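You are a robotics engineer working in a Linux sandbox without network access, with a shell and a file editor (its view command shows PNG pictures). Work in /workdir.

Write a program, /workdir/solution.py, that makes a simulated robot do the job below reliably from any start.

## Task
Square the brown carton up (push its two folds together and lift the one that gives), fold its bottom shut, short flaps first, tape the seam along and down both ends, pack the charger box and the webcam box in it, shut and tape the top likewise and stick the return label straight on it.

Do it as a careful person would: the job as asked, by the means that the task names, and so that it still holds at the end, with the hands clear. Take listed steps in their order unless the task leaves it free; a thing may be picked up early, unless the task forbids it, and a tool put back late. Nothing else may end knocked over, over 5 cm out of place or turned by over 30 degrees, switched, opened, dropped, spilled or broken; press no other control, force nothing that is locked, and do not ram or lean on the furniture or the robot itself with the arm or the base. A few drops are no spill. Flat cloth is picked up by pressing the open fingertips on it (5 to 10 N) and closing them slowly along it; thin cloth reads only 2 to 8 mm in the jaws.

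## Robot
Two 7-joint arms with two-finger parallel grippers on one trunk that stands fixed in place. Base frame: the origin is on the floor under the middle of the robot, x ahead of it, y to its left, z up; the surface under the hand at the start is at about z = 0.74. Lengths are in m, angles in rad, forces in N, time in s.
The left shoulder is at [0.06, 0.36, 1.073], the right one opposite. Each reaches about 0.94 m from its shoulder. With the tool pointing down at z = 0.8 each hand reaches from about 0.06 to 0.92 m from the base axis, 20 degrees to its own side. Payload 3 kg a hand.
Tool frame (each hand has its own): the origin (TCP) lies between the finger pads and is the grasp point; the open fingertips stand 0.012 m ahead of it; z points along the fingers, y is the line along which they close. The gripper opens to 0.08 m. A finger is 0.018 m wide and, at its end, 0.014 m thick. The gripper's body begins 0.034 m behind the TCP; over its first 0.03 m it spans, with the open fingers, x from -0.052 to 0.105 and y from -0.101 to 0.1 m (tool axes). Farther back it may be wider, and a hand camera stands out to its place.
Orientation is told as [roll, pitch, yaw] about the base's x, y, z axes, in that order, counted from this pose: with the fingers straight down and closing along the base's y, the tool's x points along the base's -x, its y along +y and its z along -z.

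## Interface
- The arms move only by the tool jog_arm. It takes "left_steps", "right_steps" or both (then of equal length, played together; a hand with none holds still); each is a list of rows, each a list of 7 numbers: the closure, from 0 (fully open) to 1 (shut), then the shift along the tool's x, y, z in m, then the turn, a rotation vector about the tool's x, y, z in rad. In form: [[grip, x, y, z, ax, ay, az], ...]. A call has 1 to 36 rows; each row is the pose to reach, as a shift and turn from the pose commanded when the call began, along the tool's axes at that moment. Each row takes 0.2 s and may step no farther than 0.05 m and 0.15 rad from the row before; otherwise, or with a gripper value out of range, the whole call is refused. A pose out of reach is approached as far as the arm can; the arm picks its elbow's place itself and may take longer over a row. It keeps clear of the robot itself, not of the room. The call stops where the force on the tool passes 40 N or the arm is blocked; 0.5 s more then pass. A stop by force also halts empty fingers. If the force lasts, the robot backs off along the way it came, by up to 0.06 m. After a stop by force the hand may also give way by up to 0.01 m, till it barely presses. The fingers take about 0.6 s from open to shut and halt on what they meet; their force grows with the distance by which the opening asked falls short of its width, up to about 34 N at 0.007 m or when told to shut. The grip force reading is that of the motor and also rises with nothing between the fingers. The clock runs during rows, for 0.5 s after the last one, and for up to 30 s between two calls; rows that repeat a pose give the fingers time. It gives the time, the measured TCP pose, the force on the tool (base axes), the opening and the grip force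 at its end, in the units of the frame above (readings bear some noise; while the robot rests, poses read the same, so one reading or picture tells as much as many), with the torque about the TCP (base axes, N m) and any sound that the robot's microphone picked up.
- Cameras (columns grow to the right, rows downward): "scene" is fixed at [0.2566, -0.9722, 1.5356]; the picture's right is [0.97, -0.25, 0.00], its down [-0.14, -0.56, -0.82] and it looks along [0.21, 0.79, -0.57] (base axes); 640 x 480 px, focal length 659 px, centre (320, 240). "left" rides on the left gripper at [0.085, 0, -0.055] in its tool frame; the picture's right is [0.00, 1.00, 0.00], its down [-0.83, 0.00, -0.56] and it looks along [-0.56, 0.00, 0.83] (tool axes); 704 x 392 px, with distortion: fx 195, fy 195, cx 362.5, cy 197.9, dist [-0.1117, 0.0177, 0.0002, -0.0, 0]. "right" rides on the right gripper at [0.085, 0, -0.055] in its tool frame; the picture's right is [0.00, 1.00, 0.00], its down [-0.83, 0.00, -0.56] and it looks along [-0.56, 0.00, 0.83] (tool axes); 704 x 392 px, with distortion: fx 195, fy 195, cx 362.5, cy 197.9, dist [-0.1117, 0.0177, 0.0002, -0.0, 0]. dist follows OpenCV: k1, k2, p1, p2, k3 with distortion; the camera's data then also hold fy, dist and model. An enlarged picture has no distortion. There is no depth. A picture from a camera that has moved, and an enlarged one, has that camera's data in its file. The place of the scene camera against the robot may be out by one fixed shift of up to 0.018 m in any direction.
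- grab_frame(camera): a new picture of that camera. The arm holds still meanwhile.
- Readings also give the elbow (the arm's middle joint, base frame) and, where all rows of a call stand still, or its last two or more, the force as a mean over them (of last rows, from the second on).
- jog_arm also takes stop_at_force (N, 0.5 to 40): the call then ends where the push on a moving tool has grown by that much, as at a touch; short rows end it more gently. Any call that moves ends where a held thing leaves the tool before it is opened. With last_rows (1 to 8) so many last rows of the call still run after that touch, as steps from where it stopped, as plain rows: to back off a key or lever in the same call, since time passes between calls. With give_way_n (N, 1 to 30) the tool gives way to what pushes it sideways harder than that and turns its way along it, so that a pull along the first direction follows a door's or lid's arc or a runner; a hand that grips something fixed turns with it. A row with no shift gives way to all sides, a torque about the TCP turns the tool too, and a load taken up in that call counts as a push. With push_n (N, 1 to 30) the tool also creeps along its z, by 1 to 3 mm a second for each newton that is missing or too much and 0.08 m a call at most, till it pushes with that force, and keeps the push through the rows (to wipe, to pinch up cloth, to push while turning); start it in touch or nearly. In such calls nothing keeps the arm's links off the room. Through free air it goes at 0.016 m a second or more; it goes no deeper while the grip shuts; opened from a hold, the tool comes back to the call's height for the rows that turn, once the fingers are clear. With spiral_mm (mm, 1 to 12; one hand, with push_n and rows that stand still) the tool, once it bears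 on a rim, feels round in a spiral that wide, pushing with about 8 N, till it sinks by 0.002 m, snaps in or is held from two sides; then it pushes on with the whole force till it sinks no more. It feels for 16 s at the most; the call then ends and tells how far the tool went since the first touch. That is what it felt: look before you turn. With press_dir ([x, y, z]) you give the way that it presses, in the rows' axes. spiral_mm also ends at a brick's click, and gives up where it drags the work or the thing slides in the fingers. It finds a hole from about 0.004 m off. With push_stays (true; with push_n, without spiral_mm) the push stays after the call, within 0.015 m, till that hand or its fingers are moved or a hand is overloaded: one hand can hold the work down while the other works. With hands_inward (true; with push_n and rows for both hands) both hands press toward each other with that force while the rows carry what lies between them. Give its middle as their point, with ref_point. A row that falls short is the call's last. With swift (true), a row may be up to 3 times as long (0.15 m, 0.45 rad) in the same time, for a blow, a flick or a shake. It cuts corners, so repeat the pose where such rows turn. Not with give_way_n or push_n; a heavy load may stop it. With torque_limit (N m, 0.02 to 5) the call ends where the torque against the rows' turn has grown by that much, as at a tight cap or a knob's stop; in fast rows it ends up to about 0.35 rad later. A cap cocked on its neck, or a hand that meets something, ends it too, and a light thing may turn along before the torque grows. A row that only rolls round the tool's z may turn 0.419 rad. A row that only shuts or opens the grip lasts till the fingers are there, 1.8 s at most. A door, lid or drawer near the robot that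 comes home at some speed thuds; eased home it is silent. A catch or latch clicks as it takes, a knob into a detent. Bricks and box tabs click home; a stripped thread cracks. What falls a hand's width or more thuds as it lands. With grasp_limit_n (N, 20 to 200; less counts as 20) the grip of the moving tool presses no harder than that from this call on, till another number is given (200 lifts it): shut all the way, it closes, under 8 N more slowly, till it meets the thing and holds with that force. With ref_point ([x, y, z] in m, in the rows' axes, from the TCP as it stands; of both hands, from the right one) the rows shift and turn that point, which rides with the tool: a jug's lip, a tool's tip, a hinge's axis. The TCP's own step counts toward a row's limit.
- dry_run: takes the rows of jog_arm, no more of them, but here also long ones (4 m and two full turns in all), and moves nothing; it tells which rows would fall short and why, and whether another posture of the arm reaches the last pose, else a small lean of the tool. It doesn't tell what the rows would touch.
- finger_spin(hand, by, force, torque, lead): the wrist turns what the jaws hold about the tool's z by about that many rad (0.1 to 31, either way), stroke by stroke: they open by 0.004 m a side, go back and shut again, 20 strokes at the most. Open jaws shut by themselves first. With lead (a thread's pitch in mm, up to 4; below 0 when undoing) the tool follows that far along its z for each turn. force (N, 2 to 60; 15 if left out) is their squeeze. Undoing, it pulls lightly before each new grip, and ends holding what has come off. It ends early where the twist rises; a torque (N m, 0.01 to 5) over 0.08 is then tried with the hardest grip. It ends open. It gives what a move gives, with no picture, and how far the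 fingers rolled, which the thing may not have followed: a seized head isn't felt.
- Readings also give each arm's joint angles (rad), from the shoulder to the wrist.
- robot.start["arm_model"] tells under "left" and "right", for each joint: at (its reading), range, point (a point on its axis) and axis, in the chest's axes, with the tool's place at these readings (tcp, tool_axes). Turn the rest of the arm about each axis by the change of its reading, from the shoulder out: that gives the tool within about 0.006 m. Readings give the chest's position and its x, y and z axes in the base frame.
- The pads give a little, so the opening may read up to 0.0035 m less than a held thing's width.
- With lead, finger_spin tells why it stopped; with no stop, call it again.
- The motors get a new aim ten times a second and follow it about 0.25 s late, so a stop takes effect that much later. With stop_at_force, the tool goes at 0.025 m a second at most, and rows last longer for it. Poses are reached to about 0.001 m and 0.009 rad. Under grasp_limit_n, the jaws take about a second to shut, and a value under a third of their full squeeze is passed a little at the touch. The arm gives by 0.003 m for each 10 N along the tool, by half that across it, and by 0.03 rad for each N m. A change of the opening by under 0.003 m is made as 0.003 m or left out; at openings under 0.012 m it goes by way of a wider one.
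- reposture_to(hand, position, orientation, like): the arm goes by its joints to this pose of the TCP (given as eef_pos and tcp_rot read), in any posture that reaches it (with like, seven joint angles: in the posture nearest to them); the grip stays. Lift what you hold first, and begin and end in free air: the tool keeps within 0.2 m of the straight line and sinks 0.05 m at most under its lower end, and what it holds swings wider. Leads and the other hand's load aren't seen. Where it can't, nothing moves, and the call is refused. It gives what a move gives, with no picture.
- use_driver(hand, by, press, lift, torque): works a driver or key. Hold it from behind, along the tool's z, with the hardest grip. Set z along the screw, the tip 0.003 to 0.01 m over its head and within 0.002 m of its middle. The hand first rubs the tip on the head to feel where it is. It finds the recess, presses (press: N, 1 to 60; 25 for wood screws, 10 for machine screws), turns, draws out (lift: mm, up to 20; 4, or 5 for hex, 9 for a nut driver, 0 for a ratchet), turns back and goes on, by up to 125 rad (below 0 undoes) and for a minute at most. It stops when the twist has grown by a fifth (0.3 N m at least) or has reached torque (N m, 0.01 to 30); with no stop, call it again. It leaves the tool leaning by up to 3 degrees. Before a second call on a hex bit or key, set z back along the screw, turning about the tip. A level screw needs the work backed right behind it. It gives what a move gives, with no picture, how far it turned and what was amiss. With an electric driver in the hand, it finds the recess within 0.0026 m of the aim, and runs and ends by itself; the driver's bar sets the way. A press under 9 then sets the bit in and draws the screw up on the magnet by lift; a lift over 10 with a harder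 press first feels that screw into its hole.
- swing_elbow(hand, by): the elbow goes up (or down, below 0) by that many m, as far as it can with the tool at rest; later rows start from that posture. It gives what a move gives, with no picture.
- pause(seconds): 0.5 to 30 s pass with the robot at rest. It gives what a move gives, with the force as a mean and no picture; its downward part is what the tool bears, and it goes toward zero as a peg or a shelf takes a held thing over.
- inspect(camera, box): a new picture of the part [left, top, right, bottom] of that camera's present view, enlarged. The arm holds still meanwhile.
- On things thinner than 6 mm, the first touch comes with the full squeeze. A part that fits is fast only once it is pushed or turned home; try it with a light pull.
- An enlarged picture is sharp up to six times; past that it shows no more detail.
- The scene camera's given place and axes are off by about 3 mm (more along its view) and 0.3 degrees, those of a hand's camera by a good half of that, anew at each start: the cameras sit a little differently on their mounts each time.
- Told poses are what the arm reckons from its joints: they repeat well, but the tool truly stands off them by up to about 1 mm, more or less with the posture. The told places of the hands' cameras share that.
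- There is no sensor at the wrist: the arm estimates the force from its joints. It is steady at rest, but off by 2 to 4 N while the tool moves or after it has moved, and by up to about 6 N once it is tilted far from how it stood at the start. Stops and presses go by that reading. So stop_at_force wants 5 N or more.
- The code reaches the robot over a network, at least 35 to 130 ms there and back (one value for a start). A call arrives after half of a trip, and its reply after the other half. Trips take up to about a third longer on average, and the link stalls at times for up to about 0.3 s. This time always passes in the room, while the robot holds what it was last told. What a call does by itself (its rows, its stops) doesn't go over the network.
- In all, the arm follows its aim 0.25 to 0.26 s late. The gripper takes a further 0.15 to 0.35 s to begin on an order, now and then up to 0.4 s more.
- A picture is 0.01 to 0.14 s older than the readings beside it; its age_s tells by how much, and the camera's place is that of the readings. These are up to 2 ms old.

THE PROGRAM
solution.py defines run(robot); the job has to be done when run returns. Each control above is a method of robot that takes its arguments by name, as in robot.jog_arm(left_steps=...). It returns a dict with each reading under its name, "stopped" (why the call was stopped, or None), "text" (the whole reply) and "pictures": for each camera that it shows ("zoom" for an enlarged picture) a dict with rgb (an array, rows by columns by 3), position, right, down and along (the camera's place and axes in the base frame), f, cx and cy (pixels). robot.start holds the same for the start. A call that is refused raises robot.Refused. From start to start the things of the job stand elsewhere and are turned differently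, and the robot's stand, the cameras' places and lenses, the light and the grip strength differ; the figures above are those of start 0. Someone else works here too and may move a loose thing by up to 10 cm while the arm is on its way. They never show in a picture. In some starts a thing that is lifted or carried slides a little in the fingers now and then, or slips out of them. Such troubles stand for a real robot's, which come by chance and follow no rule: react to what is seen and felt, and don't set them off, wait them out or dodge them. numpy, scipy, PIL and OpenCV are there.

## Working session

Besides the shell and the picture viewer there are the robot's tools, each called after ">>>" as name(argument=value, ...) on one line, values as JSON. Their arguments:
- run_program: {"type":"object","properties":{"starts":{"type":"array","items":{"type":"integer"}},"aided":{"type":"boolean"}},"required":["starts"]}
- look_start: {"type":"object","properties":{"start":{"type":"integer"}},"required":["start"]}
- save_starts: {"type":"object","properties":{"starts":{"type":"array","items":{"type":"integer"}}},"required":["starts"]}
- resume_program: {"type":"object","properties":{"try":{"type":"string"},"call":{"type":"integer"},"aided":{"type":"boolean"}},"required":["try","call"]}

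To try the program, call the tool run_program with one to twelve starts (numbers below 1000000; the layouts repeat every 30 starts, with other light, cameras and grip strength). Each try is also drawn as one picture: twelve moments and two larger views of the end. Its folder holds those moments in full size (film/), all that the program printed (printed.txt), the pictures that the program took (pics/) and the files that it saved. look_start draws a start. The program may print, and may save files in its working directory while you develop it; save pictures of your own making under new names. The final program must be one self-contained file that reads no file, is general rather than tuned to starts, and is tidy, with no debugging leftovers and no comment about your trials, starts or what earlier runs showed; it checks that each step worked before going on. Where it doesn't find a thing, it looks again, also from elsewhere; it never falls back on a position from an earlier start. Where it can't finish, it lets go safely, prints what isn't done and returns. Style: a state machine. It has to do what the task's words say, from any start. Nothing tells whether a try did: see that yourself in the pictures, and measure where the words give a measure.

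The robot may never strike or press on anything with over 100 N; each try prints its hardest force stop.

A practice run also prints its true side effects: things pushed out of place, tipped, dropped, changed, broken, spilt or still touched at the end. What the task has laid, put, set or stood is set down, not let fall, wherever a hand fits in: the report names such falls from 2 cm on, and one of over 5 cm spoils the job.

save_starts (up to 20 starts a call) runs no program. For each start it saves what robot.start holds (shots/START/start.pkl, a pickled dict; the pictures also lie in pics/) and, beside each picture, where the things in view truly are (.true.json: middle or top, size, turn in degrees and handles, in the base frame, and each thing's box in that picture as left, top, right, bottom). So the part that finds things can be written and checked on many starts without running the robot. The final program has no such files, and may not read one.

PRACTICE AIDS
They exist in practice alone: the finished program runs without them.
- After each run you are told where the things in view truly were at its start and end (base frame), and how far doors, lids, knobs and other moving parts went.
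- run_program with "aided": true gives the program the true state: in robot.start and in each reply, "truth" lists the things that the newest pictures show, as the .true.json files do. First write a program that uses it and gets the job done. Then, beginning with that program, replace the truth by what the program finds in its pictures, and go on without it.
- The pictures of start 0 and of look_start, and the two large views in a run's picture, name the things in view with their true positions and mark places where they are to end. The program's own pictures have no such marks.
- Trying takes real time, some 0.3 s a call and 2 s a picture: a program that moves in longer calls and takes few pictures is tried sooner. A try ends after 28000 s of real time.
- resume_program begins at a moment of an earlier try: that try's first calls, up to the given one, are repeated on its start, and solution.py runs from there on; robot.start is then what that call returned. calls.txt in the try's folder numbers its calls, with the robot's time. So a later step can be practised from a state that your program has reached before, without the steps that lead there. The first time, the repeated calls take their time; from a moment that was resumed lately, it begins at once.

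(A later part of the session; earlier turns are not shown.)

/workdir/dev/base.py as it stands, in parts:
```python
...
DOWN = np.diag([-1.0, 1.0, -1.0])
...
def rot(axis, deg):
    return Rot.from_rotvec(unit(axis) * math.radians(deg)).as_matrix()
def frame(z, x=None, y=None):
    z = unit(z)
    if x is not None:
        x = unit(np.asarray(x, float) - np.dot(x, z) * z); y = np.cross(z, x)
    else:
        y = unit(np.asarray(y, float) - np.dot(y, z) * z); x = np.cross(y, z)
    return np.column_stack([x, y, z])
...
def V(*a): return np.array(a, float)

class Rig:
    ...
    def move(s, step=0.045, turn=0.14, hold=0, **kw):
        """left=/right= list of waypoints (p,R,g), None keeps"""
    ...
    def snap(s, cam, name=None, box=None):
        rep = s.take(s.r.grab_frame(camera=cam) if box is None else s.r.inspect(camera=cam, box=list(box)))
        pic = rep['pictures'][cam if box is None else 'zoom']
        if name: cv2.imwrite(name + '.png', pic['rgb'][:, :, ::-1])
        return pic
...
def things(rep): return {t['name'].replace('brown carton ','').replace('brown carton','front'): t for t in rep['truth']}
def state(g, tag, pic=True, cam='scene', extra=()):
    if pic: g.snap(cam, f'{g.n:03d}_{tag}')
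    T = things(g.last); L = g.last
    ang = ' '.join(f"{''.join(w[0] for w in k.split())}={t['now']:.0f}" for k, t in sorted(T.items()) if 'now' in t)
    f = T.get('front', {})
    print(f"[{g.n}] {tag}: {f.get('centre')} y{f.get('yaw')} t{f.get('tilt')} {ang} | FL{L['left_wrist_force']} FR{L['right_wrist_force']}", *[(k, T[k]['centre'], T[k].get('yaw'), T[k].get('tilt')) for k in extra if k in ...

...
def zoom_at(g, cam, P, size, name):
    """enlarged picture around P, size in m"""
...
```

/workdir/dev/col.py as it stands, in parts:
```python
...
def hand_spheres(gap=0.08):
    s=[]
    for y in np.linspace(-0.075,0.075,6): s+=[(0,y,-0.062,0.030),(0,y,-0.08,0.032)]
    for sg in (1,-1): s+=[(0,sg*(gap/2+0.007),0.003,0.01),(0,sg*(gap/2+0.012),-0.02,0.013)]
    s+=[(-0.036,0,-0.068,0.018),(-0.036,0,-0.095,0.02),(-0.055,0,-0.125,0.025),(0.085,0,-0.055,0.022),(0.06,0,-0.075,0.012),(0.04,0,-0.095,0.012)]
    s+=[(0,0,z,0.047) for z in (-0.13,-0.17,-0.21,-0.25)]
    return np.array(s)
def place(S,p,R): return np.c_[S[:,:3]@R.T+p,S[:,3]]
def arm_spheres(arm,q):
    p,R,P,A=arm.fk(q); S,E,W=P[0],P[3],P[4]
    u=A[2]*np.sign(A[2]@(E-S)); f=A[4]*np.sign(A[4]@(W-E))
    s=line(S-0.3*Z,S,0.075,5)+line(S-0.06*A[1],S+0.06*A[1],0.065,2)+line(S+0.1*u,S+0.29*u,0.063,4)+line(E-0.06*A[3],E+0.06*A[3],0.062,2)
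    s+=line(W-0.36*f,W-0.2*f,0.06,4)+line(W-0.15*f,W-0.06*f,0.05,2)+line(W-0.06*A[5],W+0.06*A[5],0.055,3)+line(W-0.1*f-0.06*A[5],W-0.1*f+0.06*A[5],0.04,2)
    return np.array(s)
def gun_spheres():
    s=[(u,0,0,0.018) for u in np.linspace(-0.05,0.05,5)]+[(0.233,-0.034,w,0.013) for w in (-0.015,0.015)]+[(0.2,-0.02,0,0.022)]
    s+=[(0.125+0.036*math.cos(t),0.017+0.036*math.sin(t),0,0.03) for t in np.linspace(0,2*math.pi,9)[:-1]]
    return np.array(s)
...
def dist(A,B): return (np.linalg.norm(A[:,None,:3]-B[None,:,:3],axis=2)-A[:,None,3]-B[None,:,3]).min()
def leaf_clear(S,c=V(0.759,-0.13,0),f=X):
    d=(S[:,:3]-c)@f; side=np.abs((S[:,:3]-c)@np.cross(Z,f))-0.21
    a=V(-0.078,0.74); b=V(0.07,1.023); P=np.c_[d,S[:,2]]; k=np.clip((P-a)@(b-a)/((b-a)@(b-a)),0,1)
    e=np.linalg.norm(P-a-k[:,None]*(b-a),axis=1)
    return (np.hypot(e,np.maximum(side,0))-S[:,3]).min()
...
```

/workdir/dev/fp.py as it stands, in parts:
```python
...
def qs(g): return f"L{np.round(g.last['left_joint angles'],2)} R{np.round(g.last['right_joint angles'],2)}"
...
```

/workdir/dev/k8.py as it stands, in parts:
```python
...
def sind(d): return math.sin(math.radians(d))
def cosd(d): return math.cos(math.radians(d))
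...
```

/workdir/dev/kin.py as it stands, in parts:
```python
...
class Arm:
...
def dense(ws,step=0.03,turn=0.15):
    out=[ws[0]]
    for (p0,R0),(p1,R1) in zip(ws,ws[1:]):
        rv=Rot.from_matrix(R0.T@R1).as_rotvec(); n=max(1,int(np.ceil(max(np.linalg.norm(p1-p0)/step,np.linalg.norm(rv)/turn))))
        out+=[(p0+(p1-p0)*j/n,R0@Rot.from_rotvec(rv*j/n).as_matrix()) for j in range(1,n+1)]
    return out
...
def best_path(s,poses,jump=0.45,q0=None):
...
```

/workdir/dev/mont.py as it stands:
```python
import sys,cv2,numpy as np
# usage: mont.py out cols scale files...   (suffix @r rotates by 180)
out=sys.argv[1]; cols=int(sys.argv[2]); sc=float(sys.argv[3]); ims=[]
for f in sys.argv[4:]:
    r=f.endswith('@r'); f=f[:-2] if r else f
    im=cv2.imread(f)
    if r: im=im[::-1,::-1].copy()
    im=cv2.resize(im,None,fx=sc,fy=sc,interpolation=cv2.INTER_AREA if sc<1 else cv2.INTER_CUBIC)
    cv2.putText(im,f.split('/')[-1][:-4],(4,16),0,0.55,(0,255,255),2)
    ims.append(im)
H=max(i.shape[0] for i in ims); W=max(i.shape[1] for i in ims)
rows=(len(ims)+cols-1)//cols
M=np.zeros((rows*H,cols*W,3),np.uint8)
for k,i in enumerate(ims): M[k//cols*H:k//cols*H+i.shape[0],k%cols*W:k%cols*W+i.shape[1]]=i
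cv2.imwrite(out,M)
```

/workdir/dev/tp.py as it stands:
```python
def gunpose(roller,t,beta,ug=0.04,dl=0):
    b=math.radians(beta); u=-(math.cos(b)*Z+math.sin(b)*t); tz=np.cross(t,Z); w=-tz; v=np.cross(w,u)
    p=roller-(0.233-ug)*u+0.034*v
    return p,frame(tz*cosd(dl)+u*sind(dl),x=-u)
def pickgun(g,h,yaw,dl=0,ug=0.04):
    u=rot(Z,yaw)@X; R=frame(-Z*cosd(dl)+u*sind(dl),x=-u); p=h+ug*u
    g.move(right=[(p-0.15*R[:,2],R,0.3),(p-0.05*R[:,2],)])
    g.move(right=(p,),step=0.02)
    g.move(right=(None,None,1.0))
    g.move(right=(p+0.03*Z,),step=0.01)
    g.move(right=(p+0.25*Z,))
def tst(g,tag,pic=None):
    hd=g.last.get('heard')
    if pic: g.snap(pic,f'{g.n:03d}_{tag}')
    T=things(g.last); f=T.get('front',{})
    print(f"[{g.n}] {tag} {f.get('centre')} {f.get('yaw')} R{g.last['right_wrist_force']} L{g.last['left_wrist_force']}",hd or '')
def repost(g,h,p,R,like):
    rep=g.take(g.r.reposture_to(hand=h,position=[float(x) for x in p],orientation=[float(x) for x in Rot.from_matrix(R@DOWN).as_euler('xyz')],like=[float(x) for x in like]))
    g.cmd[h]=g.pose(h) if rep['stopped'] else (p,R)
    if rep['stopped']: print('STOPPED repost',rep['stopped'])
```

```bash
cd /workdir/dev; cat > k9.py <<'EOF'
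from col import *
exec(open('sq.py').read().split('def theta')[0]); exec(open('tp.py').read())
AR=Arm('right'); AL=Arm('left')
def stroke(c,a,DL=15):
    t=-a; gp=lambda s,z,b: gunpose(c+s*a+z*Z,t,b,0.04,DL)
    return [gp(*w) for w in ((0.15,0.06,-5),(0.14,-0.05,-10),(0.12,-0.05,-10),(0.12,0.01,-10),(0.06,0.011,-10),(0,0.01,10),(-0.08,0.008,35),(-0.116,0.006,50),(-0.116,-0.06,50),(-0.116,-0.06,38),(-0.16,-0.06,38))]
def clear(S,L): return min(leaf_clear(S,V(L[0],L[1],0)),(L[0]+0.10-S[:,0]-S[:,3]).min())
if __name__=='__main__':
  for L in ((0.76,-0.13),(0.70,-0.19),(0.81,-0.13)):
   for H in (0.9205,0.849):
    for yaw in (-30,-45,-60):
      for dx in (-0.31,-0.34):
        c=V(L[0]+dx,L[1]+0.01,H); a=rot(Z,yaw)@Y
        ps=dense(stroke(c,a),0.04,0.2); sc,Q,E=best_path(AR,ps)
        if E is None: print(L,H,yaw,dx,'fail',Q); continue
        cl=[clear(np.vstack([arm_spheres(AR,q),place(hand_spheres(0.02),*p)]),L) for q,p in zip(Q,ps)]
        print(L,H,yaw,dx,round(sc,2),'clear',round(min(cl),3),np.argmin(cl),len(cl),Q[0])
EOF
python k9.py
```

```text
(0.76, -0.13) 0.9205 -30 -0.31 0.71 clear 0.045 3 27 [ 0.4   0.75 -0.03  1.01  1.13  2.16  1.24]
(0.76, -0.13) 0.9205 -30 -0.34 0.61 clear 0.075 3 27 [ 0.44  0.62 -0.04  1.22  1.1   2.11  1.17]
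(0.76, -0.13) 0.9205 -45 -0.31 0.42 clear 0.038 3 27 [ 0.47  0.64 -0.26  1.21  1.28  2.04  1.21]
(0.76, -0.13) 0.9205 -45 -0.34 0.34 clear 0.068 3 27 [ 0.48  0.52 -0.22  1.38  1.23  1.99  1.17]
(0.76, -0.13) 0.9205 -60 -0.31 0.12 clear 0.053 3 27 [ 0.7   0.58 -0.66  1.42  1.48  1.98  1.19]
(0.76, -0.13) 0.9205 -60 -0.34 0.05 clear 0.083 3 27 [ 0.53  0.41 -0.36  1.57  1.31  1.84  1.17]
(0.76, -0.13) 0.849 -30 -0.31 0.69 clear 0.019 3 27 [0.27 0.79 0.22 1.13 0.93 2.02 1.14]
(0.76, -0.13) 0.849 -30 -0.34 0.6 clear 0.045 3 27 [0.23 0.67 0.27 1.32 0.9  1.95 1.09]
(0.76, -0.13) 0.849 -45 -0.31 0.41 clear 0.013 3 27 [0.3  0.67 0.01 1.3  1.11 1.9  1.12]
(0.76, -0.13) 0.849 -45 -0.34 0.33 clear 0.039 3 27 [0.32 0.57 0.02 1.46 1.1  1.86 1.07]
(0.76, -0.13) 0.849 -60 -0.31 0.12 clear 0.026 3 27 [ 0.37  0.56 -0.19  1.5   1.27  1.78  1.09]
(0.76, -0.13) 0.849 -60 -0.34 0.05 clear 0.053 3 27 [ 0.49  0.47 -0.3   1.64  1.29  1.78  1.05]
(0.7, -0.19) 0.9205 -30 -0.31 0.6 clear 0.045 3 27 [ 0.36  0.43 -0.02  1.49  1.01  2.11  1.05]
(0.7, -0.19) 0.9205 -30 -0.34 0.51 clear 0.075 3 27 [0.35 0.33 0.02 1.63 0.99 2.07 1.02]
(0.7, -0.19) 0.9205 -45 -0.31 0.36 clear 0.038 3 27 [ 0.42  0.36 -0.22  1.6   1.13  2.01  1.07]
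(0.7, -0.19) 0.9205 -45 -0.34 0.29 clear 0.068 3 27 [ 0.71  0.3  -0.52  1.73  1.17  2.03  1.02]
(0.7, -0.19) 0.9205 -60 -0.31 0.11 clear 0.053 3 27 [ 0.76  0.33 -0.71  1.74  1.3   1.95  1.07]
(0.7, -0.19) 0.9205 -60 -0.34 0.05 clear 0.083 3 27 [ 0.94  0.26 -0.88  1.86  1.28  1.93  1.05]
(0.7, -0.19) 0.849 -30 -0.31 0.58 clear 0.019 3 27 [0.15 0.49 0.26 1.58 0.87 1.96 0.98]
(0.7, -0.19) 0.849 -30 -0.34 0.5 clear 0.045 3 27 [0.1  0.41 0.32 1.71 0.87 1.91 0.95]
(0.7, -0.19) 0.849 -45 -0.31 0.35 clear 0.013 3 27 [0.24 0.42 0.02 1.68 1.04 1.88 0.98]
(0.7, -0.19) 0.849 -45 -0.34 0.27 clear 0.039 3 27 [0.21 0.33 0.07 1.81 1.03 1.84 0.95]
(0.7, -0.19) 0.849 -60 -0.31 0.1 clear 0.026 3 27 [ 0.36  0.34 -0.24  1.81  1.19  1.79  0.98]
(0.7, -0.19) 0.849 -60 -0.34 0.04 clear 0.053 3 27 [ 0.39  0.26 -0.24  1.93  1.18  1.76  0.95]
(0.81, -0.13) 0.9205 -30 -0.31 fail 0
(0.81, -0.13) 0.9205 -30 -0.34 0.72 clear 0.075 3 27 [0.23 0.89 0.32 0.82 0.94 2.12 1.36]
(0.81, -0.13) 0.9205 -45 -0.31 0.56 clear 0.038 3 27 [0.22 0.9  0.14 0.78 1.12 2.01 1.41]
(0.81, -0.13) 0.9205 -45 -0.34 0.48 clear 0.068 3 27 [ 0.44  0.73 -0.25  1.07  1.31  2.07  1.26]
(0.81, -0.13) 0.9205 -60 -0.31 0.25 clear 0.053 3 27 [ 0.31  0.69 -0.17  1.13  1.32  1.88  1.31]
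(0.81, -0.13) 0.9205 -60 -0.34 0.17 clear 0.083 3 27 [ 0.44  0.58 -0.32  1.32  1.36  1.89  1.24]
(0.81, -0.13) 0.849 -30 -0.31 fail 0
(0.81, -0.13) 0.849 -30 -0.34 0.67 clear 0.045 3 27 [0.36 0.88 0.03 0.95 1.05 2.12 1.17]
(0.81, -0.13) 0.849 -45 -0.31 0.55 clear 0.013 3 27 [ 0.31  0.9  -0.05  0.92  1.18  2.    1.24]
(0.81, -0.13) 0.849 -45 -0.34 0.47 clear 0.039 3 27 [ 0.38  0.76 -0.13  1.17  1.19  1.97  1.14]
(0.81, -0.13) 0.849 -60 -0.31 0.25 clear 0.026 3 27 [ 0.28  0.73 -0.12  1.21  1.26  1.82  1.19]
(0.81, -0.13) 0.849 -60 -0.34 0.17 clear 0.053 3 27 [ 0.42  0.63 -0.28  1.39  1.32  1.83  1.12]
```

```bash
cd /workdir/dev; cat > k10.py <<'EOF'
from k9 import *
L=(0.759,-0.13); c=V(0.4495,-0.1235,0.849); a=rot(Z,-30)@Y
u=rot(Z,2)@X; R=frame(-Z*cosd(15)+u*sind(15),x=-u); p=V(0.413,-0.445,0.769)+0.04*u
q0,ok=AR.ik(p+0.3*Z,R,V(-0.2,-0.3,0.1,2.4,0,1.2,0),center=0.1); print(q0,ok)
pp,RR=gunpose(c+0.15*a+0.10*Z,-a,-5,0.04,15)
q1,ok=AR.ik(pp,RR,V(0.27,0.79,0.22,1.13,0.93,2.02,1.14)); print(q1,ok,pp)
ql=V(-1.271,-0.96,1.995,1.901,1.045,1.033,1.3); pl,Rl,_,_=AL.fk(ql); SL=np.vstack([arm_spheres(AL,ql),place(hand_spheres(0.05),pl,Rl)])
G=gun_spheres(); Rg=R.T@np.column_stack([u,np.cross(Z,u),Z]); pg=R.T@(-0.04*u)
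for k in np.linspace(0,1,13):
    q=q0+(q1-q0)*k; pt,Rt,_,_=AR.fk(q); S=np.vstack([arm_spheres(AR,q),place(hand_spheres(0.02),pt,Rt)]); Gs=place(G,pt+Rt@pg,Rt@Rg)
    print(round(k,2),pt,'wall',round(clear(S,L),3),'gunwall',round(clear(Gs,L),3),'left',round(dist(S,SL),3),round(dist(Gs,SL),3),'minz',round((Gs[:,2]-Gs[:,3]).min(),3))
EOF
python k10.py
```

```text
[-0.19 -0.58 -0.04  2.71  0.06  0.75 -0.3 ] True
[0.25 0.76 0.23 1.09 0.95 2.06 1.21] True [0.55 0.05 1.14]
0.0 [ 0.45 -0.44  1.07] wall 0.353 gunwall 0.199 left 0.161 0.213 minz 1.039
0.08 [ 0.48 -0.42  1.08] wall 0.322 gunwall 0.174 left 0.163 0.199 minz 1.031
0.17 [ 0.51 -0.38  1.08] wall 0.286 gunwall 0.149 left 0.15 0.167 minz 1.017
0.25 [ 0.53 -0.34  1.09] wall 0.252 gunwall 0.114 left 0.135 0.138 minz 0.999
0.33 [ 0.55 -0.3   1.09] wall 0.221 gunwall 0.083 left 0.123 0.111 minz 0.979
0.42 [ 0.57 -0.25  1.1 ] wall 0.195 gunwall 0.071 left 0.088 0.07 minz 0.96
0.5 [ 0.58 -0.2   1.1 ] wall 0.166 gunwall 0.069 left 0.065 0.04 minz 0.942
0.58 [ 0.59 -0.15  1.1 ] wall 0.133 gunwall 0.074 left 0.059 0.033 minz 0.928
0.67 [ 0.59 -0.1   1.11] wall 0.105 gunwall 0.089 left 0.061 0.047 minz 0.919
0.75 [ 0.58 -0.05  1.12] wall 0.083 gunwall 0.112 left 0.049 0.066 minz 0.916
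0.83 [ 0.57 -0.01  1.12] wall 0.067 gunwall 0.141 left 0.043 0.057 minz 0.918
0.92 [0.56 0.02 1.13] wall 0.056 gunwall 0.174 left 0.047 0.049 minz 0.925
1.0 [0.55 0.05 1.14] wall 0.05 gunwall 0.204 left 0.056 0.046 minz 0.936
```

```bash
cd /workdir; cat > dev/e10.py <<'EOF'
def run(robot):
    g=Rig(robot); g.grip['left']=0.38
    c=V(0.4495,-0.1235,0.849); a=V(0.5,0.866,0); t=-a; DL=15; f=np.cross(a,Z)
    gp=lambda s,z,b: gunpose(c+s*a+z*Z,t,b,0.04,DL)
    pl,Rl=g.cmd['left']
    g.move(left=[(pl+0.06*Z,),(V(0.3,0.15,1.0),)],step=0.03)
    g.move(right=(V(0.42,-0.44,1.0),DOWN))
    pickgun(g,V(0.413,-0.445,0.769),2,DL); g.move(right=(g.cmd['right'][0]+0.05*Z,)); print(qs(g))
    repost(g,'right',*gp(0.15,0.10,-5),[0.25,0.76,0.23,1.09,0.95,2.06,1.21]); print(qs(g)); tst(g,'above','scene')
    h=c+0.0*a+0.012*Z
    g.move(left=[(h+0.06*Z,Rl),(h+0.01*Z,)]); g.move(left=(h-0.004*Z,),step=0.004); state(g,'hold'); print(qs(g))
    g.move(right=[gp(0.145,0.0,-10),gp(0.14,-0.055,-10)],step=0.02); print(qs(g)); tst(g,'pre','left'); tst(g,'preR','right')
    for k in range(12):
        s=0.130-0.0015*k
        g.move(right=gp(s,-0.055,-10),hold=1); tst(g,f'press{s:.4f}')
        if g.last['heard']: break
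    for s2,z,b in ((s,-0.04,-10),(s,-0.025,-10),(s,-0.01,-10),(s,0,-10),(s-0.003,0.008,-10),(0.110,0.0115,-10),(0.10,0.011,-10),(0.08,0.0105,-10)):
        g.move(right=gp(s2,z,b),step=0.004); tst(g,f'{s2},{z},{b}')
    state(g,'half')
    p,R=g.cmd['left']
    g.move(left=[(p+0.02*Z,),(p-0.12*f+0.04*Z,),(V(0.3,0.1,0.95),)],step=0.03); state(g,'leftoff')
    for s,z,b in ((0.06,0.010,-10),(0.03,0.0095,0),(0.0,0.009,10),(-0.04,0.008,25),(-0.08,0.007,35)):
        g.move(right=gp(s,z,b),step=0.005,turn=0.05); tst(g,f'{s},{z},{b}')
    h=c+0.07*a+0.012*Z
    g.move(left=[(h+0.06*Z,R),(h+0.01*Z,)]); g.move(left=(h-0.006*Z,),step=0.004); state(g,'hold')
    for s,z,b in ((-0.105,0.007,48),(-0.116,0.006,50),(-0.123,0.001,50),(-0.122,-0.006,50),(-0.117,-0.012,50),(-0.116,-0.02,50),(-0.116,-0.03,50),(-0.116,-0.04,50),(-0.116,-0.05,50),(-0.116,-0.06,50),(-0.117,-0.06,44),(-0.118,-0.06,41),(-0.118,-0.06,38)):
        g.move(right=gp(s,z,b),step=0.005,turn=0.05); tst(g,f'{s},{z},{b}')
    g.move(right=gp(-0.16,-0.06,41),step=0.005,turn=0.05); tst(g,'off')
    g.move(right=gp(-0.22,0.1,30),step=0.02,turn=0.05); print(qs(g))
    u=rot(Z,2)@X; R=frame(-Z*cosd(DL)+u*sind(DL),x=-u); p=V(0.413,-0.445,0.769)+0.04*u
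    g.move(right=[(p+0.3*Z,rot(Z,40)@R),(p+0.2*Z,R),(p+0.03*Z,)],turn=0.1)
    g.move(right=(p,),step=0.005); g.move(right=(None,None,0.3)); g.move(right=(p+0.15*Z,)); 
    g.move(left=(g.cmd['left'][0]+0.1*Z,)); state(g,'end',extra=['red tape gun'])
    for h,s in (('left',1),('right',-1)):
        g.move(**{h:(c+s*0.2*a+0.08*Z,frame(-Z,x=-X),0.0)}); tst(g,'end'+h,h)
EOF
cat dev/base.py dev/sq.py dev/sq2.py dev/fl.py dev/tp.py dev/fp.py dev/pk.py dev/e10.py > solution.py
```

```text
(no output)
```

>>> resume_program(try="runs/032_start16", call=254, aided=true)

```text
start 16: the program ran to its end; ended at 566 s after 69 calls; force stops 0; side effects: none; picture: runs/033_start16/film.png
truly, at the start (base frame, m): brown carton middle [0.47, -0.055, 0.742], turned -90.0 degrees; charger box middle [0.385, 0.165, 0.758], turned -86.0 degrees; brown carton inside top [0.425, -0.055, 0.818], turned -90.0 degrees; webcam box middle [0.491, 0.202, 0.76], turned 108.0 degrees; return label middle [0.65, 0.185, 0.815], turned -90.0 degrees; carton leaflet middle [0.759, -0.13, 0.882], turned -90.0 degrees; brown carton back top flap middle [0.559, -0.205, 0.751], turned to 0.0 degrees (shut 90.0, open 0.0); brown carton front top flap middle [0.559, -0.055, 0.742], turned to 0.0 degrees (shut 90.0, open 0.0); brown carton back wall middle [0.47, -0.205, 0.751], turned to 178.0 degrees (shut 90.0, open 0.0); brown carton left top flap middle [0.555, -0.02, 0.748], turned to 0.0 degrees (shut 90.0, open 0.0); label feeder middle [0.676, 0.185, 0.777], turned -90.0 degrees; brown carton right top flap middle [0.555, -0.24, 0.744], turned to -0.0 degrees (shut 90.0, open 0.0); brown carton left wall middle [0.47, -0.02, 0.748], turned to 2.0 degrees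 (shut 90.0, open 0.0); brown carton right wall middle [0.47, -0.24, 0.744], turned to 2.0 degrees (shut 90.0, open 0.0); brown carton back bottom flap middle [0.381, -0.205, 0.751], turned to 0.0 degrees (shut 90.0, open 0.0); brown carton front bottom flap middle [0.381, -0.055, 0.742], turned to 0.0 degrees (shut 90.0, open 0.0)
truly, at the end (base frame, m): brown carton middle [0.516, -0.161, 0.792], turned -120.0 degrees; return label middle [0.65, 0.185, 0.815], turned -90.0 degrees; brown carton left top flap middle [0.487, -0.06, 0.84], turned to 90.0 degrees (shut 90.0, open 0.0); brown carton right top flap middle [0.412, -0.187, 0.84], turned to 90.0 degrees (shut 90.0, open 0.0); brown carton left wall middle [0.506, -0.026, 0.793], turned to 89.6 degrees (shut 90.0, open 0.0); brown carton right wall middle [0.393, -0.219, 0.793], turned to 89.6 degrees (shut 90.0, open 0.0); brown carton back top flap middle [0.416, -0.104, 0.844], turned to 90.3 degrees (shut 90.0, open 0.0); brown carton front top flap middle [0.483, -0.142, 0.844], turned to 89.9 degrees (shut 90.0, open 0.0); label feeder middle [0.676, 0.185, 0.777], turned -90.0 degrees; brown carton back wall middle [0.383, -0.084, 0.794], turned to 90.4 degrees (shut 90.0, open 0.0); red tape gun middle [0.506, -0.426, 0.769], turned 3.0 degrees; carton leaflet middle [0.768, -0.129, 0.882], turned -91.0 degrees
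truly, parts that move: brown carton back top flap turns from 90 (shut) to 0 (open) degrees: 0 at the start, -53.3 to 90.3 on the way, 90.3 at the end; brown carton front top flap turns from 90 (shut) to 0 (open) degrees: 0 at the start, -49.9 to 90.3 on the way, 89.9 at the end; brown carton back wall turns from 90 (shut) to 0 (open) degrees: 178 at the start, 90.4 to 178 on the way, 90.4 at the end; brown carton left top flap turns from 90 (shut) to 0 (open) degrees: 0 at the start, 0 to 139.2 on the way, 90 at the end; brown carton right top flap turns from 90 (shut) to 0 (open) degrees: -0 at the start, -0 to 146.3 on the way, 90 at the end; brown carton left wall turns from 90 (shut) to 0 (open) degrees: 2 at the start, 2 to 89.6 on the way, 89.6 at the end; brown carton right wall turns from 90 (shut) to 0 (open) degrees: 2 at the start, 2 to 89.6 on the way, 89.6 at the end; brown carton back bottom flap turns from 90 (shut) to 0 (open) degrees: 0 at the start, 0 to 88.8 on the way, 88.8 at the end
| FL[-0.7, -0.5, 12.5] FR[1.6, 1.9, -7.2]
[36] leftoff: [0.516, -0.162, 0.792] y-120.0 t89 btf=90 bw=90 ftf=90 ltf=90 lw=90 rtf=90 rw=90 | FL[-0.3, -1.6, -0.7] FR[1.0, 2.2, -5.2]
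[37] 0.06,0.01,-10 [0.516, -0.162, 0.792] -120.0 R[2.6, 2.6, -6.1] L[0.0, -1.0, -0.9] rip
[38] 0.03,0.0095,0 [0.516, -0.162, 0.792] -120.0 R[1.5, 4.6, -2.6] L[-1.2, -1.1, -0.8] rip, rip
[39] 0.0,0.009,10 [0.515, -0.162, 0.792] -120.0 R[2.3, 3.8, -2.8] L[-1.3, -1.2, -0.6] rip
[40] -0.04,0.008,25 [0.515, -0.162, 0.792] -120.0 R[0.4, 5.8, -2.2] L[-0.2, -0.5, -0.9] rip, rip, rip
[41] -0.08,0.007,35 [0.515, -0.162, 0.792] -120.0 R[1.5, 3.1, -2.0] L[-0.4, -0.5, -0.9] rip, rip
[44] hold: [0.515, -0.161, 0.792] y-120.0 t89 btf=90 bw=90 ftf=90 ltf=90 lw=90 rtf=90 rw=90 | FL[-5.3, 2.0, 18.5] FR[0.8, 3.6, -2.0]
[45] -0.105,0.007,48 [0.515, -0.162, 0.792] -120.0 R[1.9, 5.4, -4.2] L[-6.5, 3.2, 19.5] rip
[46] -0.116,0.006,50 [0.515, -0.162, 0.792] -120.0 R[1.7, 4.5, -8.5] L[-6.7, 2.9, 20.1] 
[47] -0.123,0.001,50 [0.515, -0.162, 0.792] -120.0 R[1.8, 4.7, -7.8] L[-6.8, 2.6, 19.7] 
[48] -0.122,-0.006,50 [0.515, -0.162, 0.792] -120.0 R[0.8, 0.4, -7.8] L[-6.8, 2.5, 19.4] 
[49] -0.117,-0.012,50 [0.515, -0.162, 0.792] -120.0 R[-2.2, -0.3, -8.0] L[-6.6, 2.7, 19.5] rip
[50] -0.116,-0.02,50 [0.516, -0.162, 0.792] -120.0 R[-1.2, -1.7, -6.9] L[-6.4, 2.8, 19.4] rip
[51] -0.116,-0.03,50 [0.516, -0.162, 0.792] -120.0 R[-1.2, 0.3, -8.7] L[-6.4, 3.0, 19.1] 
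[52] -0.116,-0.04,50 [0.516, -0.162, 0.792] -120.0 R[-2.0, -0.1, -5.9] L[-5.9, 2.9, 18.3] rip
[53] -0.116,-0.05,50 [0.516, -0.162, 0.792] -120.0 R[-2.1, -0.6, -7.1] L[-6.4, 2.8, 18.7] snap, rip
[54] -0.116,-0.06,50 [0.516, -0.162, 0.792] -120.0 R[-1.7, 0.1, -8.5] L[-6.0, 2.8, 19.1] 
[55] -0.117,-0.06,44 [0.516, -0.162, 0.792] -120.0 R[-0.5, -0.1, -8.3] L[-6.1, 2.5, 18.8] snap
[56] -0.118,-0.06,41 [0.516, -0.161, 0.792] -120.0 R[-1.6, -2.0, -8.0] L[-6.5, 3.2, 18.9] 
[57] -0.118,-0.06,38 [0.516, -0.161, 0.792] -120.0 R[-4.0, -5.9, -4.4] L[-5.7, 2.9, 19.4] 
[58] off [0.516, -0.161, 0.792] -120.0 R[0.7, 3.6, -8.3] L[-5.3, 2.9, 18.6] 
L[-1.36 -0.87  2.05  1.96  0.97  0.96  1.24] R[-0.28 -0.16 -0.09  2.3   0.38  2.3  -0.2 ]
[65] end: [0.516, -0.161, 0.792] y-120.0 t89 btf=90 bw=90 ftf=90 ltf=90 lw=90 rtf=90 rw=90 | FL[-0.1, -1.4, -1.4] FR[-0.6, 1.0, 1.5] ('red tape gun', [0.506, -0.426, 0.769], 3.0, 0)
[67] endleft [0.516, -0.161, 0.792] -120.0 R[-1.0, 1.2, 0.8] L[-0.4, -2.4, -0.7] 
[69] endright [0.516, -0.161, 0.792] -120.0 R[0.3, 1.6, 0.5] L[-0.7, -0.4, -0.5]
```

```bash
cd /workdir; cut -c1-170 runs/033_start16/printed.txt; python dev/mont.py tmp/m.png 3 0.8 $(ls runs/033_start16/0*.png | head -12)
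```

```text
L[-0.22 -1.03  0.95  2.81  0.83  1.23  1.11] R[-0.4  -0.59  0.18  2.71  0.24  0.78 -0.43]
L[-0.22 -1.03  0.95  2.81  0.83  1.23  1.11] R[0.24 0.76 0.26 1.08 0.93 2.05 1.21]
[10] above [0.516, -0.162, 0.792] -120.0 R[2.6, 3.5, -6.0] L[0.4, 0.9, -0.4] 
[13] hold: [0.515, -0.161, 0.793] y-120.0 t89 bbf=89 btf=90 bw=90 fbf=89 ftf=90 lbf=90 ltf=90 lw=90 rtf=90 rw=90 | FL[-0.6, -0.2, 14.2] FR[-0.1, 3.7, -8.1]
L[-1.27 -0.96  2.02  1.87  1.03  1.03  1.34] R[0.23 0.76 0.26 1.09 0.94 2.05 1.21]
!! 14 the right wrist leant on something, up to 11 N
L[-1.27 -0.96  2.02  1.87  1.03  1.03  1.34] R[0.28 0.96 0.22 1.12 0.83 1.94 1.09]
[15] pre [0.515, -0.161, 0.793] -120.0 R[1.3, 3.5, -8.0] L[-0.3, 0.0, 13.1] 
[16] preR [0.515, -0.161, 0.793] -120.0 R[1.3, 3.5, -8.0] L[-0.3, 0.0, 13.1] 
[17] press0.1300 [0.515, -0.161, 0.793] -120.0 R[0.7, 2.6, -8.3] L[-1.0, -0.5, 13.5] 
[18] press0.1285 [0.515, -0.161, 0.793] -120.0 R[0.4, 4.4, -7.2] L[-0.6, -0.4, 13.4] 
[19] press0.1270 [0.515, -0.161, 0.793] -120.0 R[1.8, 2.5, -8.2] L[-0.9, -0.3, 13.5] 
[20] press0.1255 [0.515, -0.161, 0.793] -120.0 R[2.1, 3.1, -7.9] L[-0.6, -0.2, 13.2] 
[21] press0.1240 [0.515, -0.161, 0.793] -120.0 R[2.6, 4.7, -6.9] L[-0.9, -0.4, 13.1] 
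[22] press0.1225 [0.515, -0.161, 0.793] -120.0 R[3.1, 5.6, -6.6] L[-0.7, -0.4, 13.2] 
[23] press0.1210 [0.515, -0.161, 0.793] -120.0 R[2.2, 5.9, -7.0] L[-0.6, -0.6, 13.2] 
[24] press0.1195 [0.515, -0.161, 0.793] -120.0 R[3.0, 5.4, -7.0] L[-0.7, -0.3, 13.3] 
[25] press0.1180 [0.515, -0.161, 0.793] -120.0 R[4.0, 6.5, -6.5] L[-0.9, -0.6, 13.0] rip
[26] 0.11800000000000001,-0.04,-10 [0.515, -0.161, 0.793] -120.0 R[3.7, 8.2, -7.3] L[-0.7, -0.7, 12.4] snap, rip
[27] 0.11800000000000001,-0.025,-10 [0.515, -0.161, 0.793] -120.0 R[3.8, 8.2, -7.6] L[-0.9, -0.7, 13.0] 
[28] 0.11800000000000001,-0.01,-10 [0.515, -0.161, 0.793] -120.0 R[4.0, 7.9, -6.9] L[-0.9, -0.5, 13.1] rip
[29] 0.11800000000000001,0,-10 [0.515, -0.161, 0.793] -120.0 R[2.4, 7.7, -6.7] L[-0.5, -0.8, 12.7] 
[30] 0.115,0.008,-10 [0.515, -0.161, 0.793] -120.0 R[1.7, 3.5, -8.6] L[-0.6, -0.6, 12.7] rip
[31] 0.11,0.0115,-10 [0.515, -0.161, 0.793] -120.0 R[1.5, 3.6, -7.2] L[-0.6, -0.1, 12.8] 
[32] 0.1,0.011,-10 [0.515, -0.161, 0.793] -120.0 R[1.3, 4.0, -6.4] L[-0.6, -0.3, 12.8] 
[33] 0.08,0.0105,-10 [0.515, -0.161, 0.793] -120.0 R[1.6, 1.9, -7.2] L[-0.7, -0.5, 12.5] 
[34] half: [0.515, -0.161, 0.793] y-120.0 t90 btf=90 bw=90 ftf=90 ltf=90 lw=90 rtf=90 rw=90 | FL[-0.7, -0.5, 12.5] FR[1.6, 1.9, -7.2]
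[36] leftoff: [0.516, -0.162, 0.792] y-120.0 t89 btf=90 bw=90 ftf=90 ltf=90 lw=90 rtf=90 rw=90 | FL[-0.3, -1.6, -0.7] FR[1.0, 2.2, -5.2]
[37] 0.06,0.01,-10 [0.516, -0.162, 0.792] -120.0 R[2.6, 2.6, -6.1] L[0.0, -1.0, -0.9] rip
[38] 0.03,0.0095,0 [0.516, -0.162, 0.792] -120.0 R[1.5, 4.6, -2.6] L[-1.2, -1.1, -0.8] rip, rip
[39] 0.0,0.009,10 [0.515, -0.162, 0.792] -120.0 R[2.3, 3.8, -2.8] L[-1.3, -1.2, -0.6] rip
[40] -0.04,0.008,25 [0.515, -0.162, 0.792] -120.0 R[0.4, 5.8, -2.2] L[-0.2, -0.5, -0.9] rip, rip, rip
[41] -0.08,0.007,35 [0.515, -0.162, 0.792] -120.0 R[1.5, 3.1, -2.0] L[-0.4, -0.5, -0.9] rip, rip
[44] hold: [0.515, -0.161, 0.792] y-120.0 t89 btf=90 bw=90 ftf=90 ltf=90 lw=90 rtf=90 rw=90 | FL[-5.3, 2.0, 18.5] FR[0.8, 3.6, -2.0]
[45] -0.105,0.007,48 [0.515, -0.162, 0.792] -120.0 R[1.9, 5.4, -4.2] L[-6.5, 3.2, 19.5] rip
[46] -0.116,0.006,50 [0.515, -0.162, 0.792] -120.0 R[1.7, 4.5, -8.5] L[-6.7, 2.9, 20.1] 
[47] -0.123,0.001,50 [0.515, -0.162, 0.792] -120.0 R[1.8, 4.7, -7.8] L[-6.8, 2.6, 19.7] 
[48] -0.122,-0.006,50 [0.515, -0.162, 0.792] -120.0 R[0.8, 0.4, -7.8] L[-6.8, 2.5, 19.4] 
[49] -0.117,-0.012,50 [0.515, -0.162, 0.792] -120.0 R[-2.2, -0.3, -8.0] L[-6.6, 2.7, 19.5] rip
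[50] -0.116,-0.02,50 [0.516, -0.162, 0.792] -120.0 R[-1.2, -1.7, -6.9] L[-6.4, 2.8, 19.4] rip
[51] -0.116,-0.03,50 [0.516, -0.162, 0.792] -120.0 R[-1.2, 0.3, -8.7] L[-6.4, 3.0, 19.1] 
[52] -0.116,-0.04,50 [0.516, -0.162, 0.792] -120.0 R[-2.0, -0.1, -5.9] L[-5.9, 2.9, 18.3] rip
[53] -0.116,-0.05,50 [0.516, -0.162, 0.792] -120.0 R[-2.1, -0.6, -7.1] L[-6.4, 2.8, 18.7] snap, rip
[54] -0.116,-0.06,50 [0.516, -0.162, 0.792] -120.0 R[-1.7, 0.1, -8.5] L[-6.0, 2.8, 19.1] 
[55] -0.117,-0.06,44 [0.516, -0.162, 0.792] -120.0 R[-0.5, -0.1, -8.3] L[-6.1, 2.5, 18.8] snap
[56] -0.118,-0.06,41 [0.516, -0.161, 0.792] -120.0 R[-1.6, -2.0, -8.0] L[-6.5, 3.2, 18.9] 
[57] -0.118,-0.06,38 [0.516, -0.161, 0.792] -120.0 R[-4.0, -5.9, -4.4] L[-5.7, 2.9, 19.4] 
[58] off [0.516, -0.161, 0.792] -120.0 R[0.7, 3.6, -8.3] L[-5.3, 2.9, 18.6] 
L[-1.36 -0.87  2.05  1.96  0.97  0.96  1.24] R[-0.28 -0.16 -0.09  2.3   0.38  2.3  -0.2 ]
[65] end: [0.516, -0.161, 0.792] y-120.0 t89 btf=90 bw=90 ftf=90 ltf=90 lw=90 rtf=90 rw=90 | FL[-0.1, -1.4, -1.4] FR[-0.6, 1.0, 1.5] ('red tape gun', [0.506, -0.426, 0.76
[67] endleft [0.516, -0.161, 0.792] -120.0 R[-1.0, 1.2, 0.8] L[-0.4, -2.4, -0.7] 
[69] endright [0.516, -0.161, 0.792] -120.0 R[0.3, 1.6, 0.5] L[-0.7, -0.4, -0.5] 
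```

View /workdir/tmp/m.png

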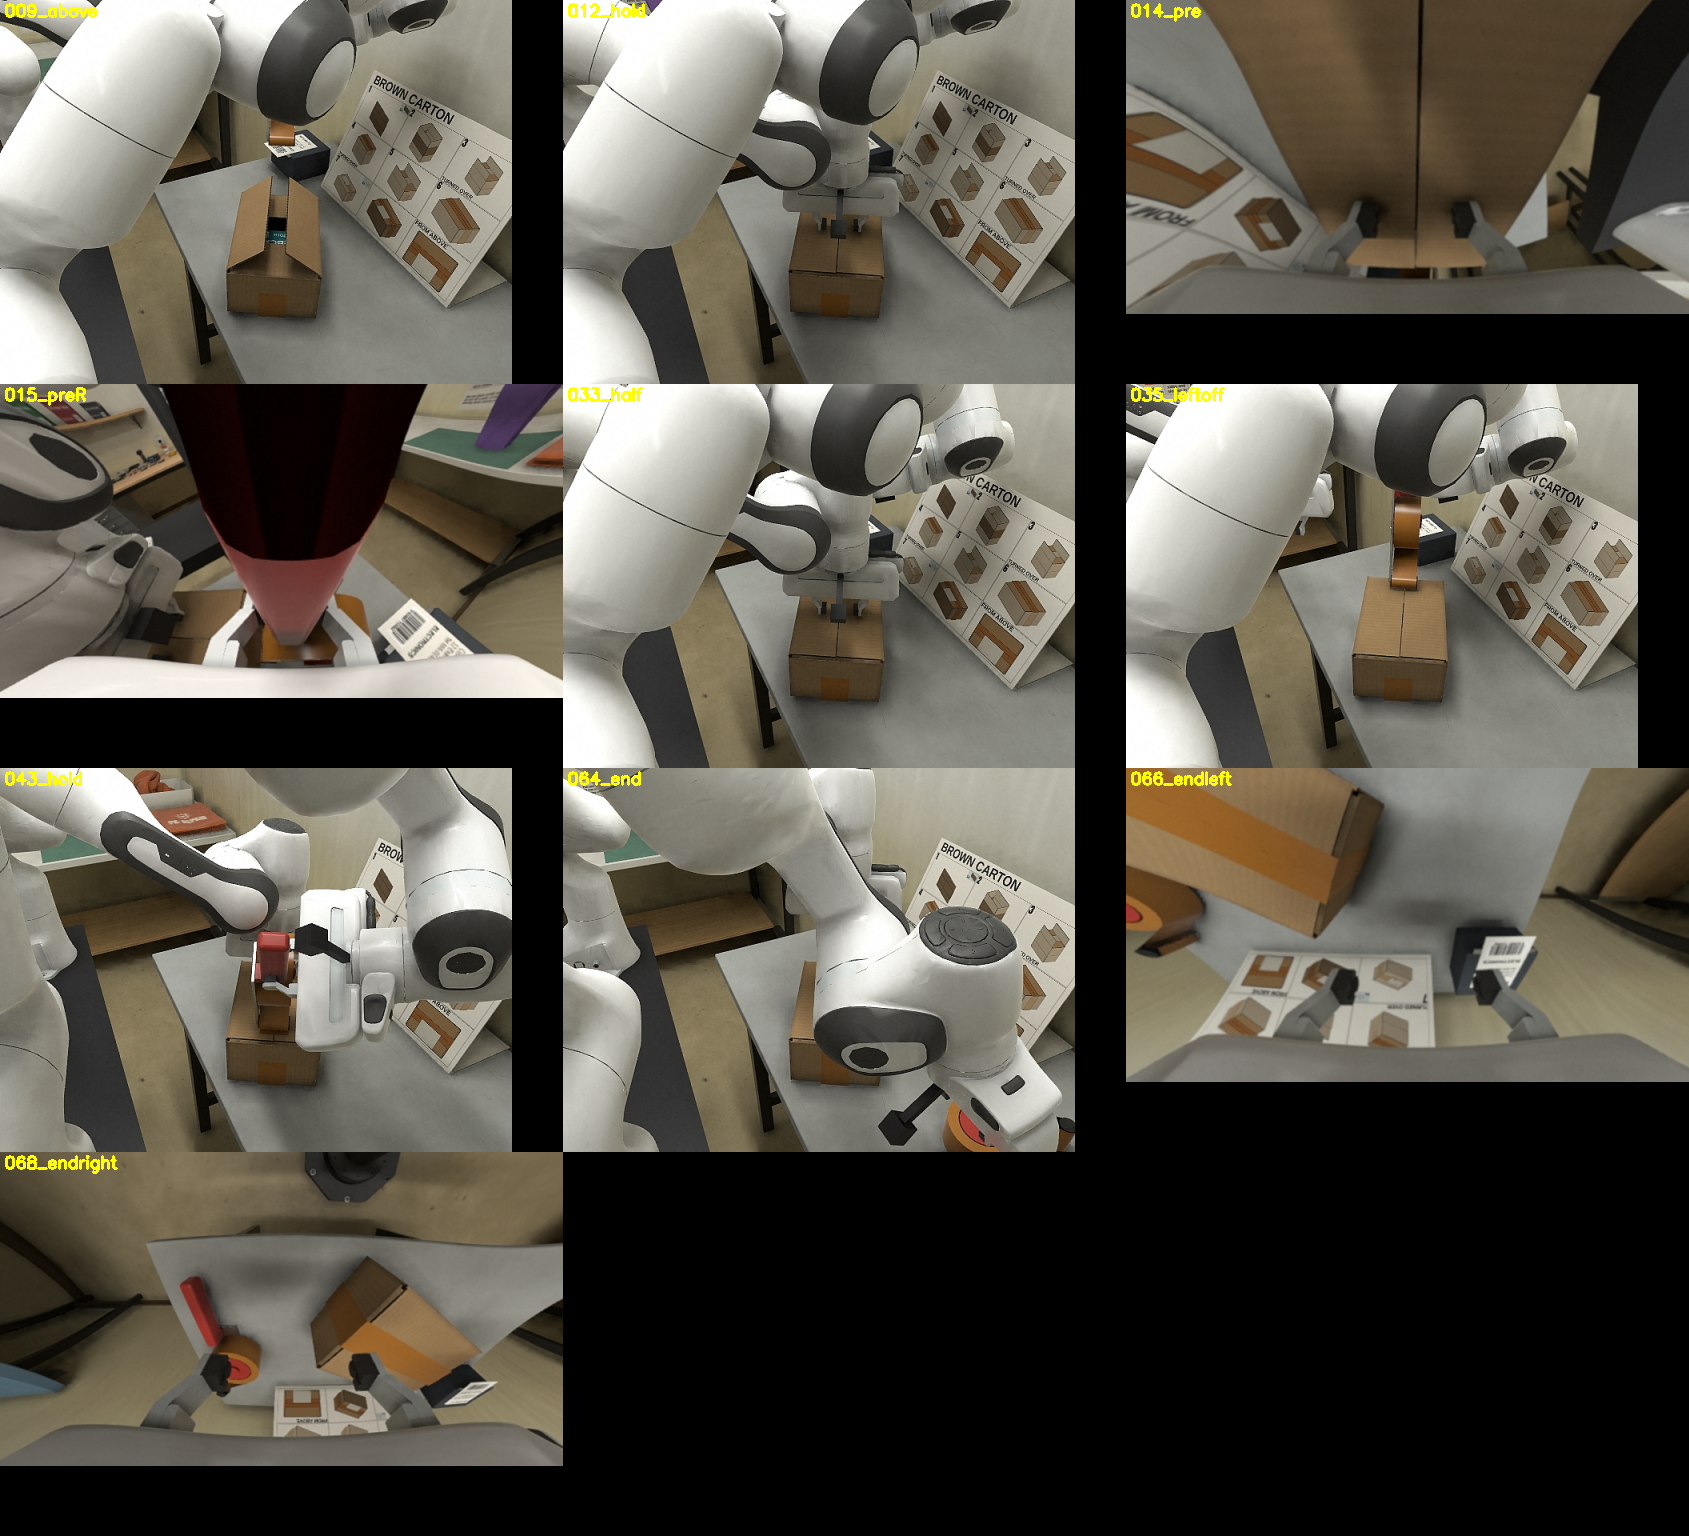

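```bash
cd /workdir; cut -c1-150 runs/029_start16/printed.txt | head -24; tail -1 runs/033_start16/calls.txt; cat > dev/e11.py <<'EOF'
def run(robot):
    g=Rig(robot)
    c=V(0.4495,-0.1235,0.849); a=V(0.5,0.866,0); f=np.cross(a,Z)
    g.move(left=(V(0.4,0.25,1.0),))
    # look at both end walls
    R=frame(-Z*cosd(10)+a*sind(10),x=-a)
    g.move(right=[(c-0.17*a+0.12*Z,R)]); g.move(right=(c-0.17*a+0.03*Z,)); zoom_at(g,'right',c-0.113*a-0.054*Z,0.25,'far')
    g.move(right=(V(0.45,-0.42,1.05),DOWN))
    R=frame(-Z*cosd(10)-a*sind(10),x=a)
    g.move(left=[(c+0.17*a+0.12*Z,R)]); g.move(left=(c+0.17*a+0.03*Z,)); zoom_at(g,'left',c+0.113*a-0.054*Z,0.25,'near')
    g.move(left=(c+0.17*a+0.15*Z,))
    lb=V(0.65,0.185,0.815)
    g.move(left=(lb+V(-0.1,0,0.08),frame(-Z*cosd(45)+X*sind(45),x=Z))); zoom_at(g,'left',lb,0.25,'label'); g.snap('left','lab2'); print(qs(g))
    g.move(left=(lb+V(-0.1,0,0.12),))
    zoom_at(g,'scene',lb,0.25,'labelS')
    print(things(g.last)['return label'],things(g.last)['label feeder'])
EOF
cat dev/base.py dev/sq.py dev/sq2.py dev/fl.py dev/tp.py dev/fp.py dev/pk.py dev/e11.py > solution.py
```

```text
[1] hold [0.374, -0.082, 0.866] -120.0 R[1.1, 3.6, -0.2] L[-1.7, 0.2, 15.1] 
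[2] -0.105,0.007,48 [0.374, -0.082, 0.866] -120.0 R[1.0, 3.7, -3.0] L[0.0, -0.3, 14.2] rip
[3] -0.116,0.006,50 [0.374, -0.082, 0.866] -120.0 R[1.3, 2.4, -7.3] L[-0.1, -0.6, 14.5] 
[4] -0.123,0.001,50 [0.374, -0.082, 0.866] -120.0 R[0.7, 3.4, -8.9] L[-0.8, -0.1, 15.6] 
[5] -0.122,-0.006,50 [0.375, -0.082, 0.866] -120.0 R[-2.4, -0.4, -8.1] L[-0.1, -0.3, 14.7] rip
[6] -0.117,-0.012,50 [0.375, -0.082, 0.866] -120.0 R[-1.4, -1.1, -6.5] L[0.3, -0.4, 14.6] 
[7] -0.116,-0.02,50 [0.375, -0.082, 0.866] -120.0 R[-2.4, -0.4, -8.6] L[0.0, 0.0, 14.5] rip
[8] -0.116,-0.03,50 [0.375, -0.082, 0.866] -120.0 R[-3.8, 0.5, -8.0] L[0.0, -0.4, 14.6] 
[9] -0.116,-0.04,50 [0.375, -0.082, 0.866] -120.0 R[-2.2, -1.5, -7.9] L[0.3, 0.0, 14.4] rip
[10] -0.116,-0.05,50 [0.375, -0.082, 0.866] -120.0 R[-2.5, 0.3, -7.3] L[0.2, -0.4, 14.5] 
[11] -0.116,-0.06,50 [0.375, -0.082, 0.866] -120.0 R[-2.1, -0.5, -7.8] L[0.4, -0.6, 14.3] 
[12] -0.116,-0.07,50 [0.375, -0.082, 0.866] -120.0 R[-1.3, -1.1, -9.4] L[0.2, -0.5, 14.7] 
[13] -0.117,-0.07,44 [0.375, -0.082, 0.866] -120.0 R[-3.0, -4.7, -5.8] L[1.1, 0.9, 14.3] 
[14] -0.118,-0.07,41 [0.376, -0.081, 0.866] -120.0 R[-5.1, -7.9, -1.6] L[2.8, 2.7, 14.0] 
[15] -0.118,-0.07,38 [0.376, -0.08, 0.866] -120.0 R[-7.5, -11.5, 1.4] L[3.3, 4.0, 13.9] 
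[16] off [0.376, -0.08, 0.866] -120.0 R[2.6, 4.0, -6.7] L[3.3, 3.2, 14.3] 
[21]  t=262.2 
   l: p=[0.476, -0.0564, 0.9336] r=[-0.009, -0.005, 1.053] F=[3.8, 4.1, 14.4] T=[0.25, 0.5, -0.07] w=0.0492 g=0.0 q=[-1.192, -0.86, 1.815, 1.995, 0.95
   r: p=[0.4512, -0.4448, 0.9242] r=[-0.011, -0.262, 0.038] F=[0.7, 0.0, 0.3] T=[0.02, 0.0, -0.04] w=0.0559 g=0.0 q=[1.042, -1.267, -1.452, 2.74, -1.5
[22] put [0.376, -0.08, 0.866] -120.0 R[0.7, 0.0, 0.3] L[3.8, 4.1, 14.4] 
[25] endleft [0.375, -0.08, 0.866] -120.0 R[1.8, 0.5, 2.0] L[0.9, -1.3, -0.4] 
[27] endright [0.375, -0.08, 0.866] -120.0 R[1.3, -0.8, -1.1] L[2.2, -1.8, -2.1] 
323 566.4 s grab_frame
```

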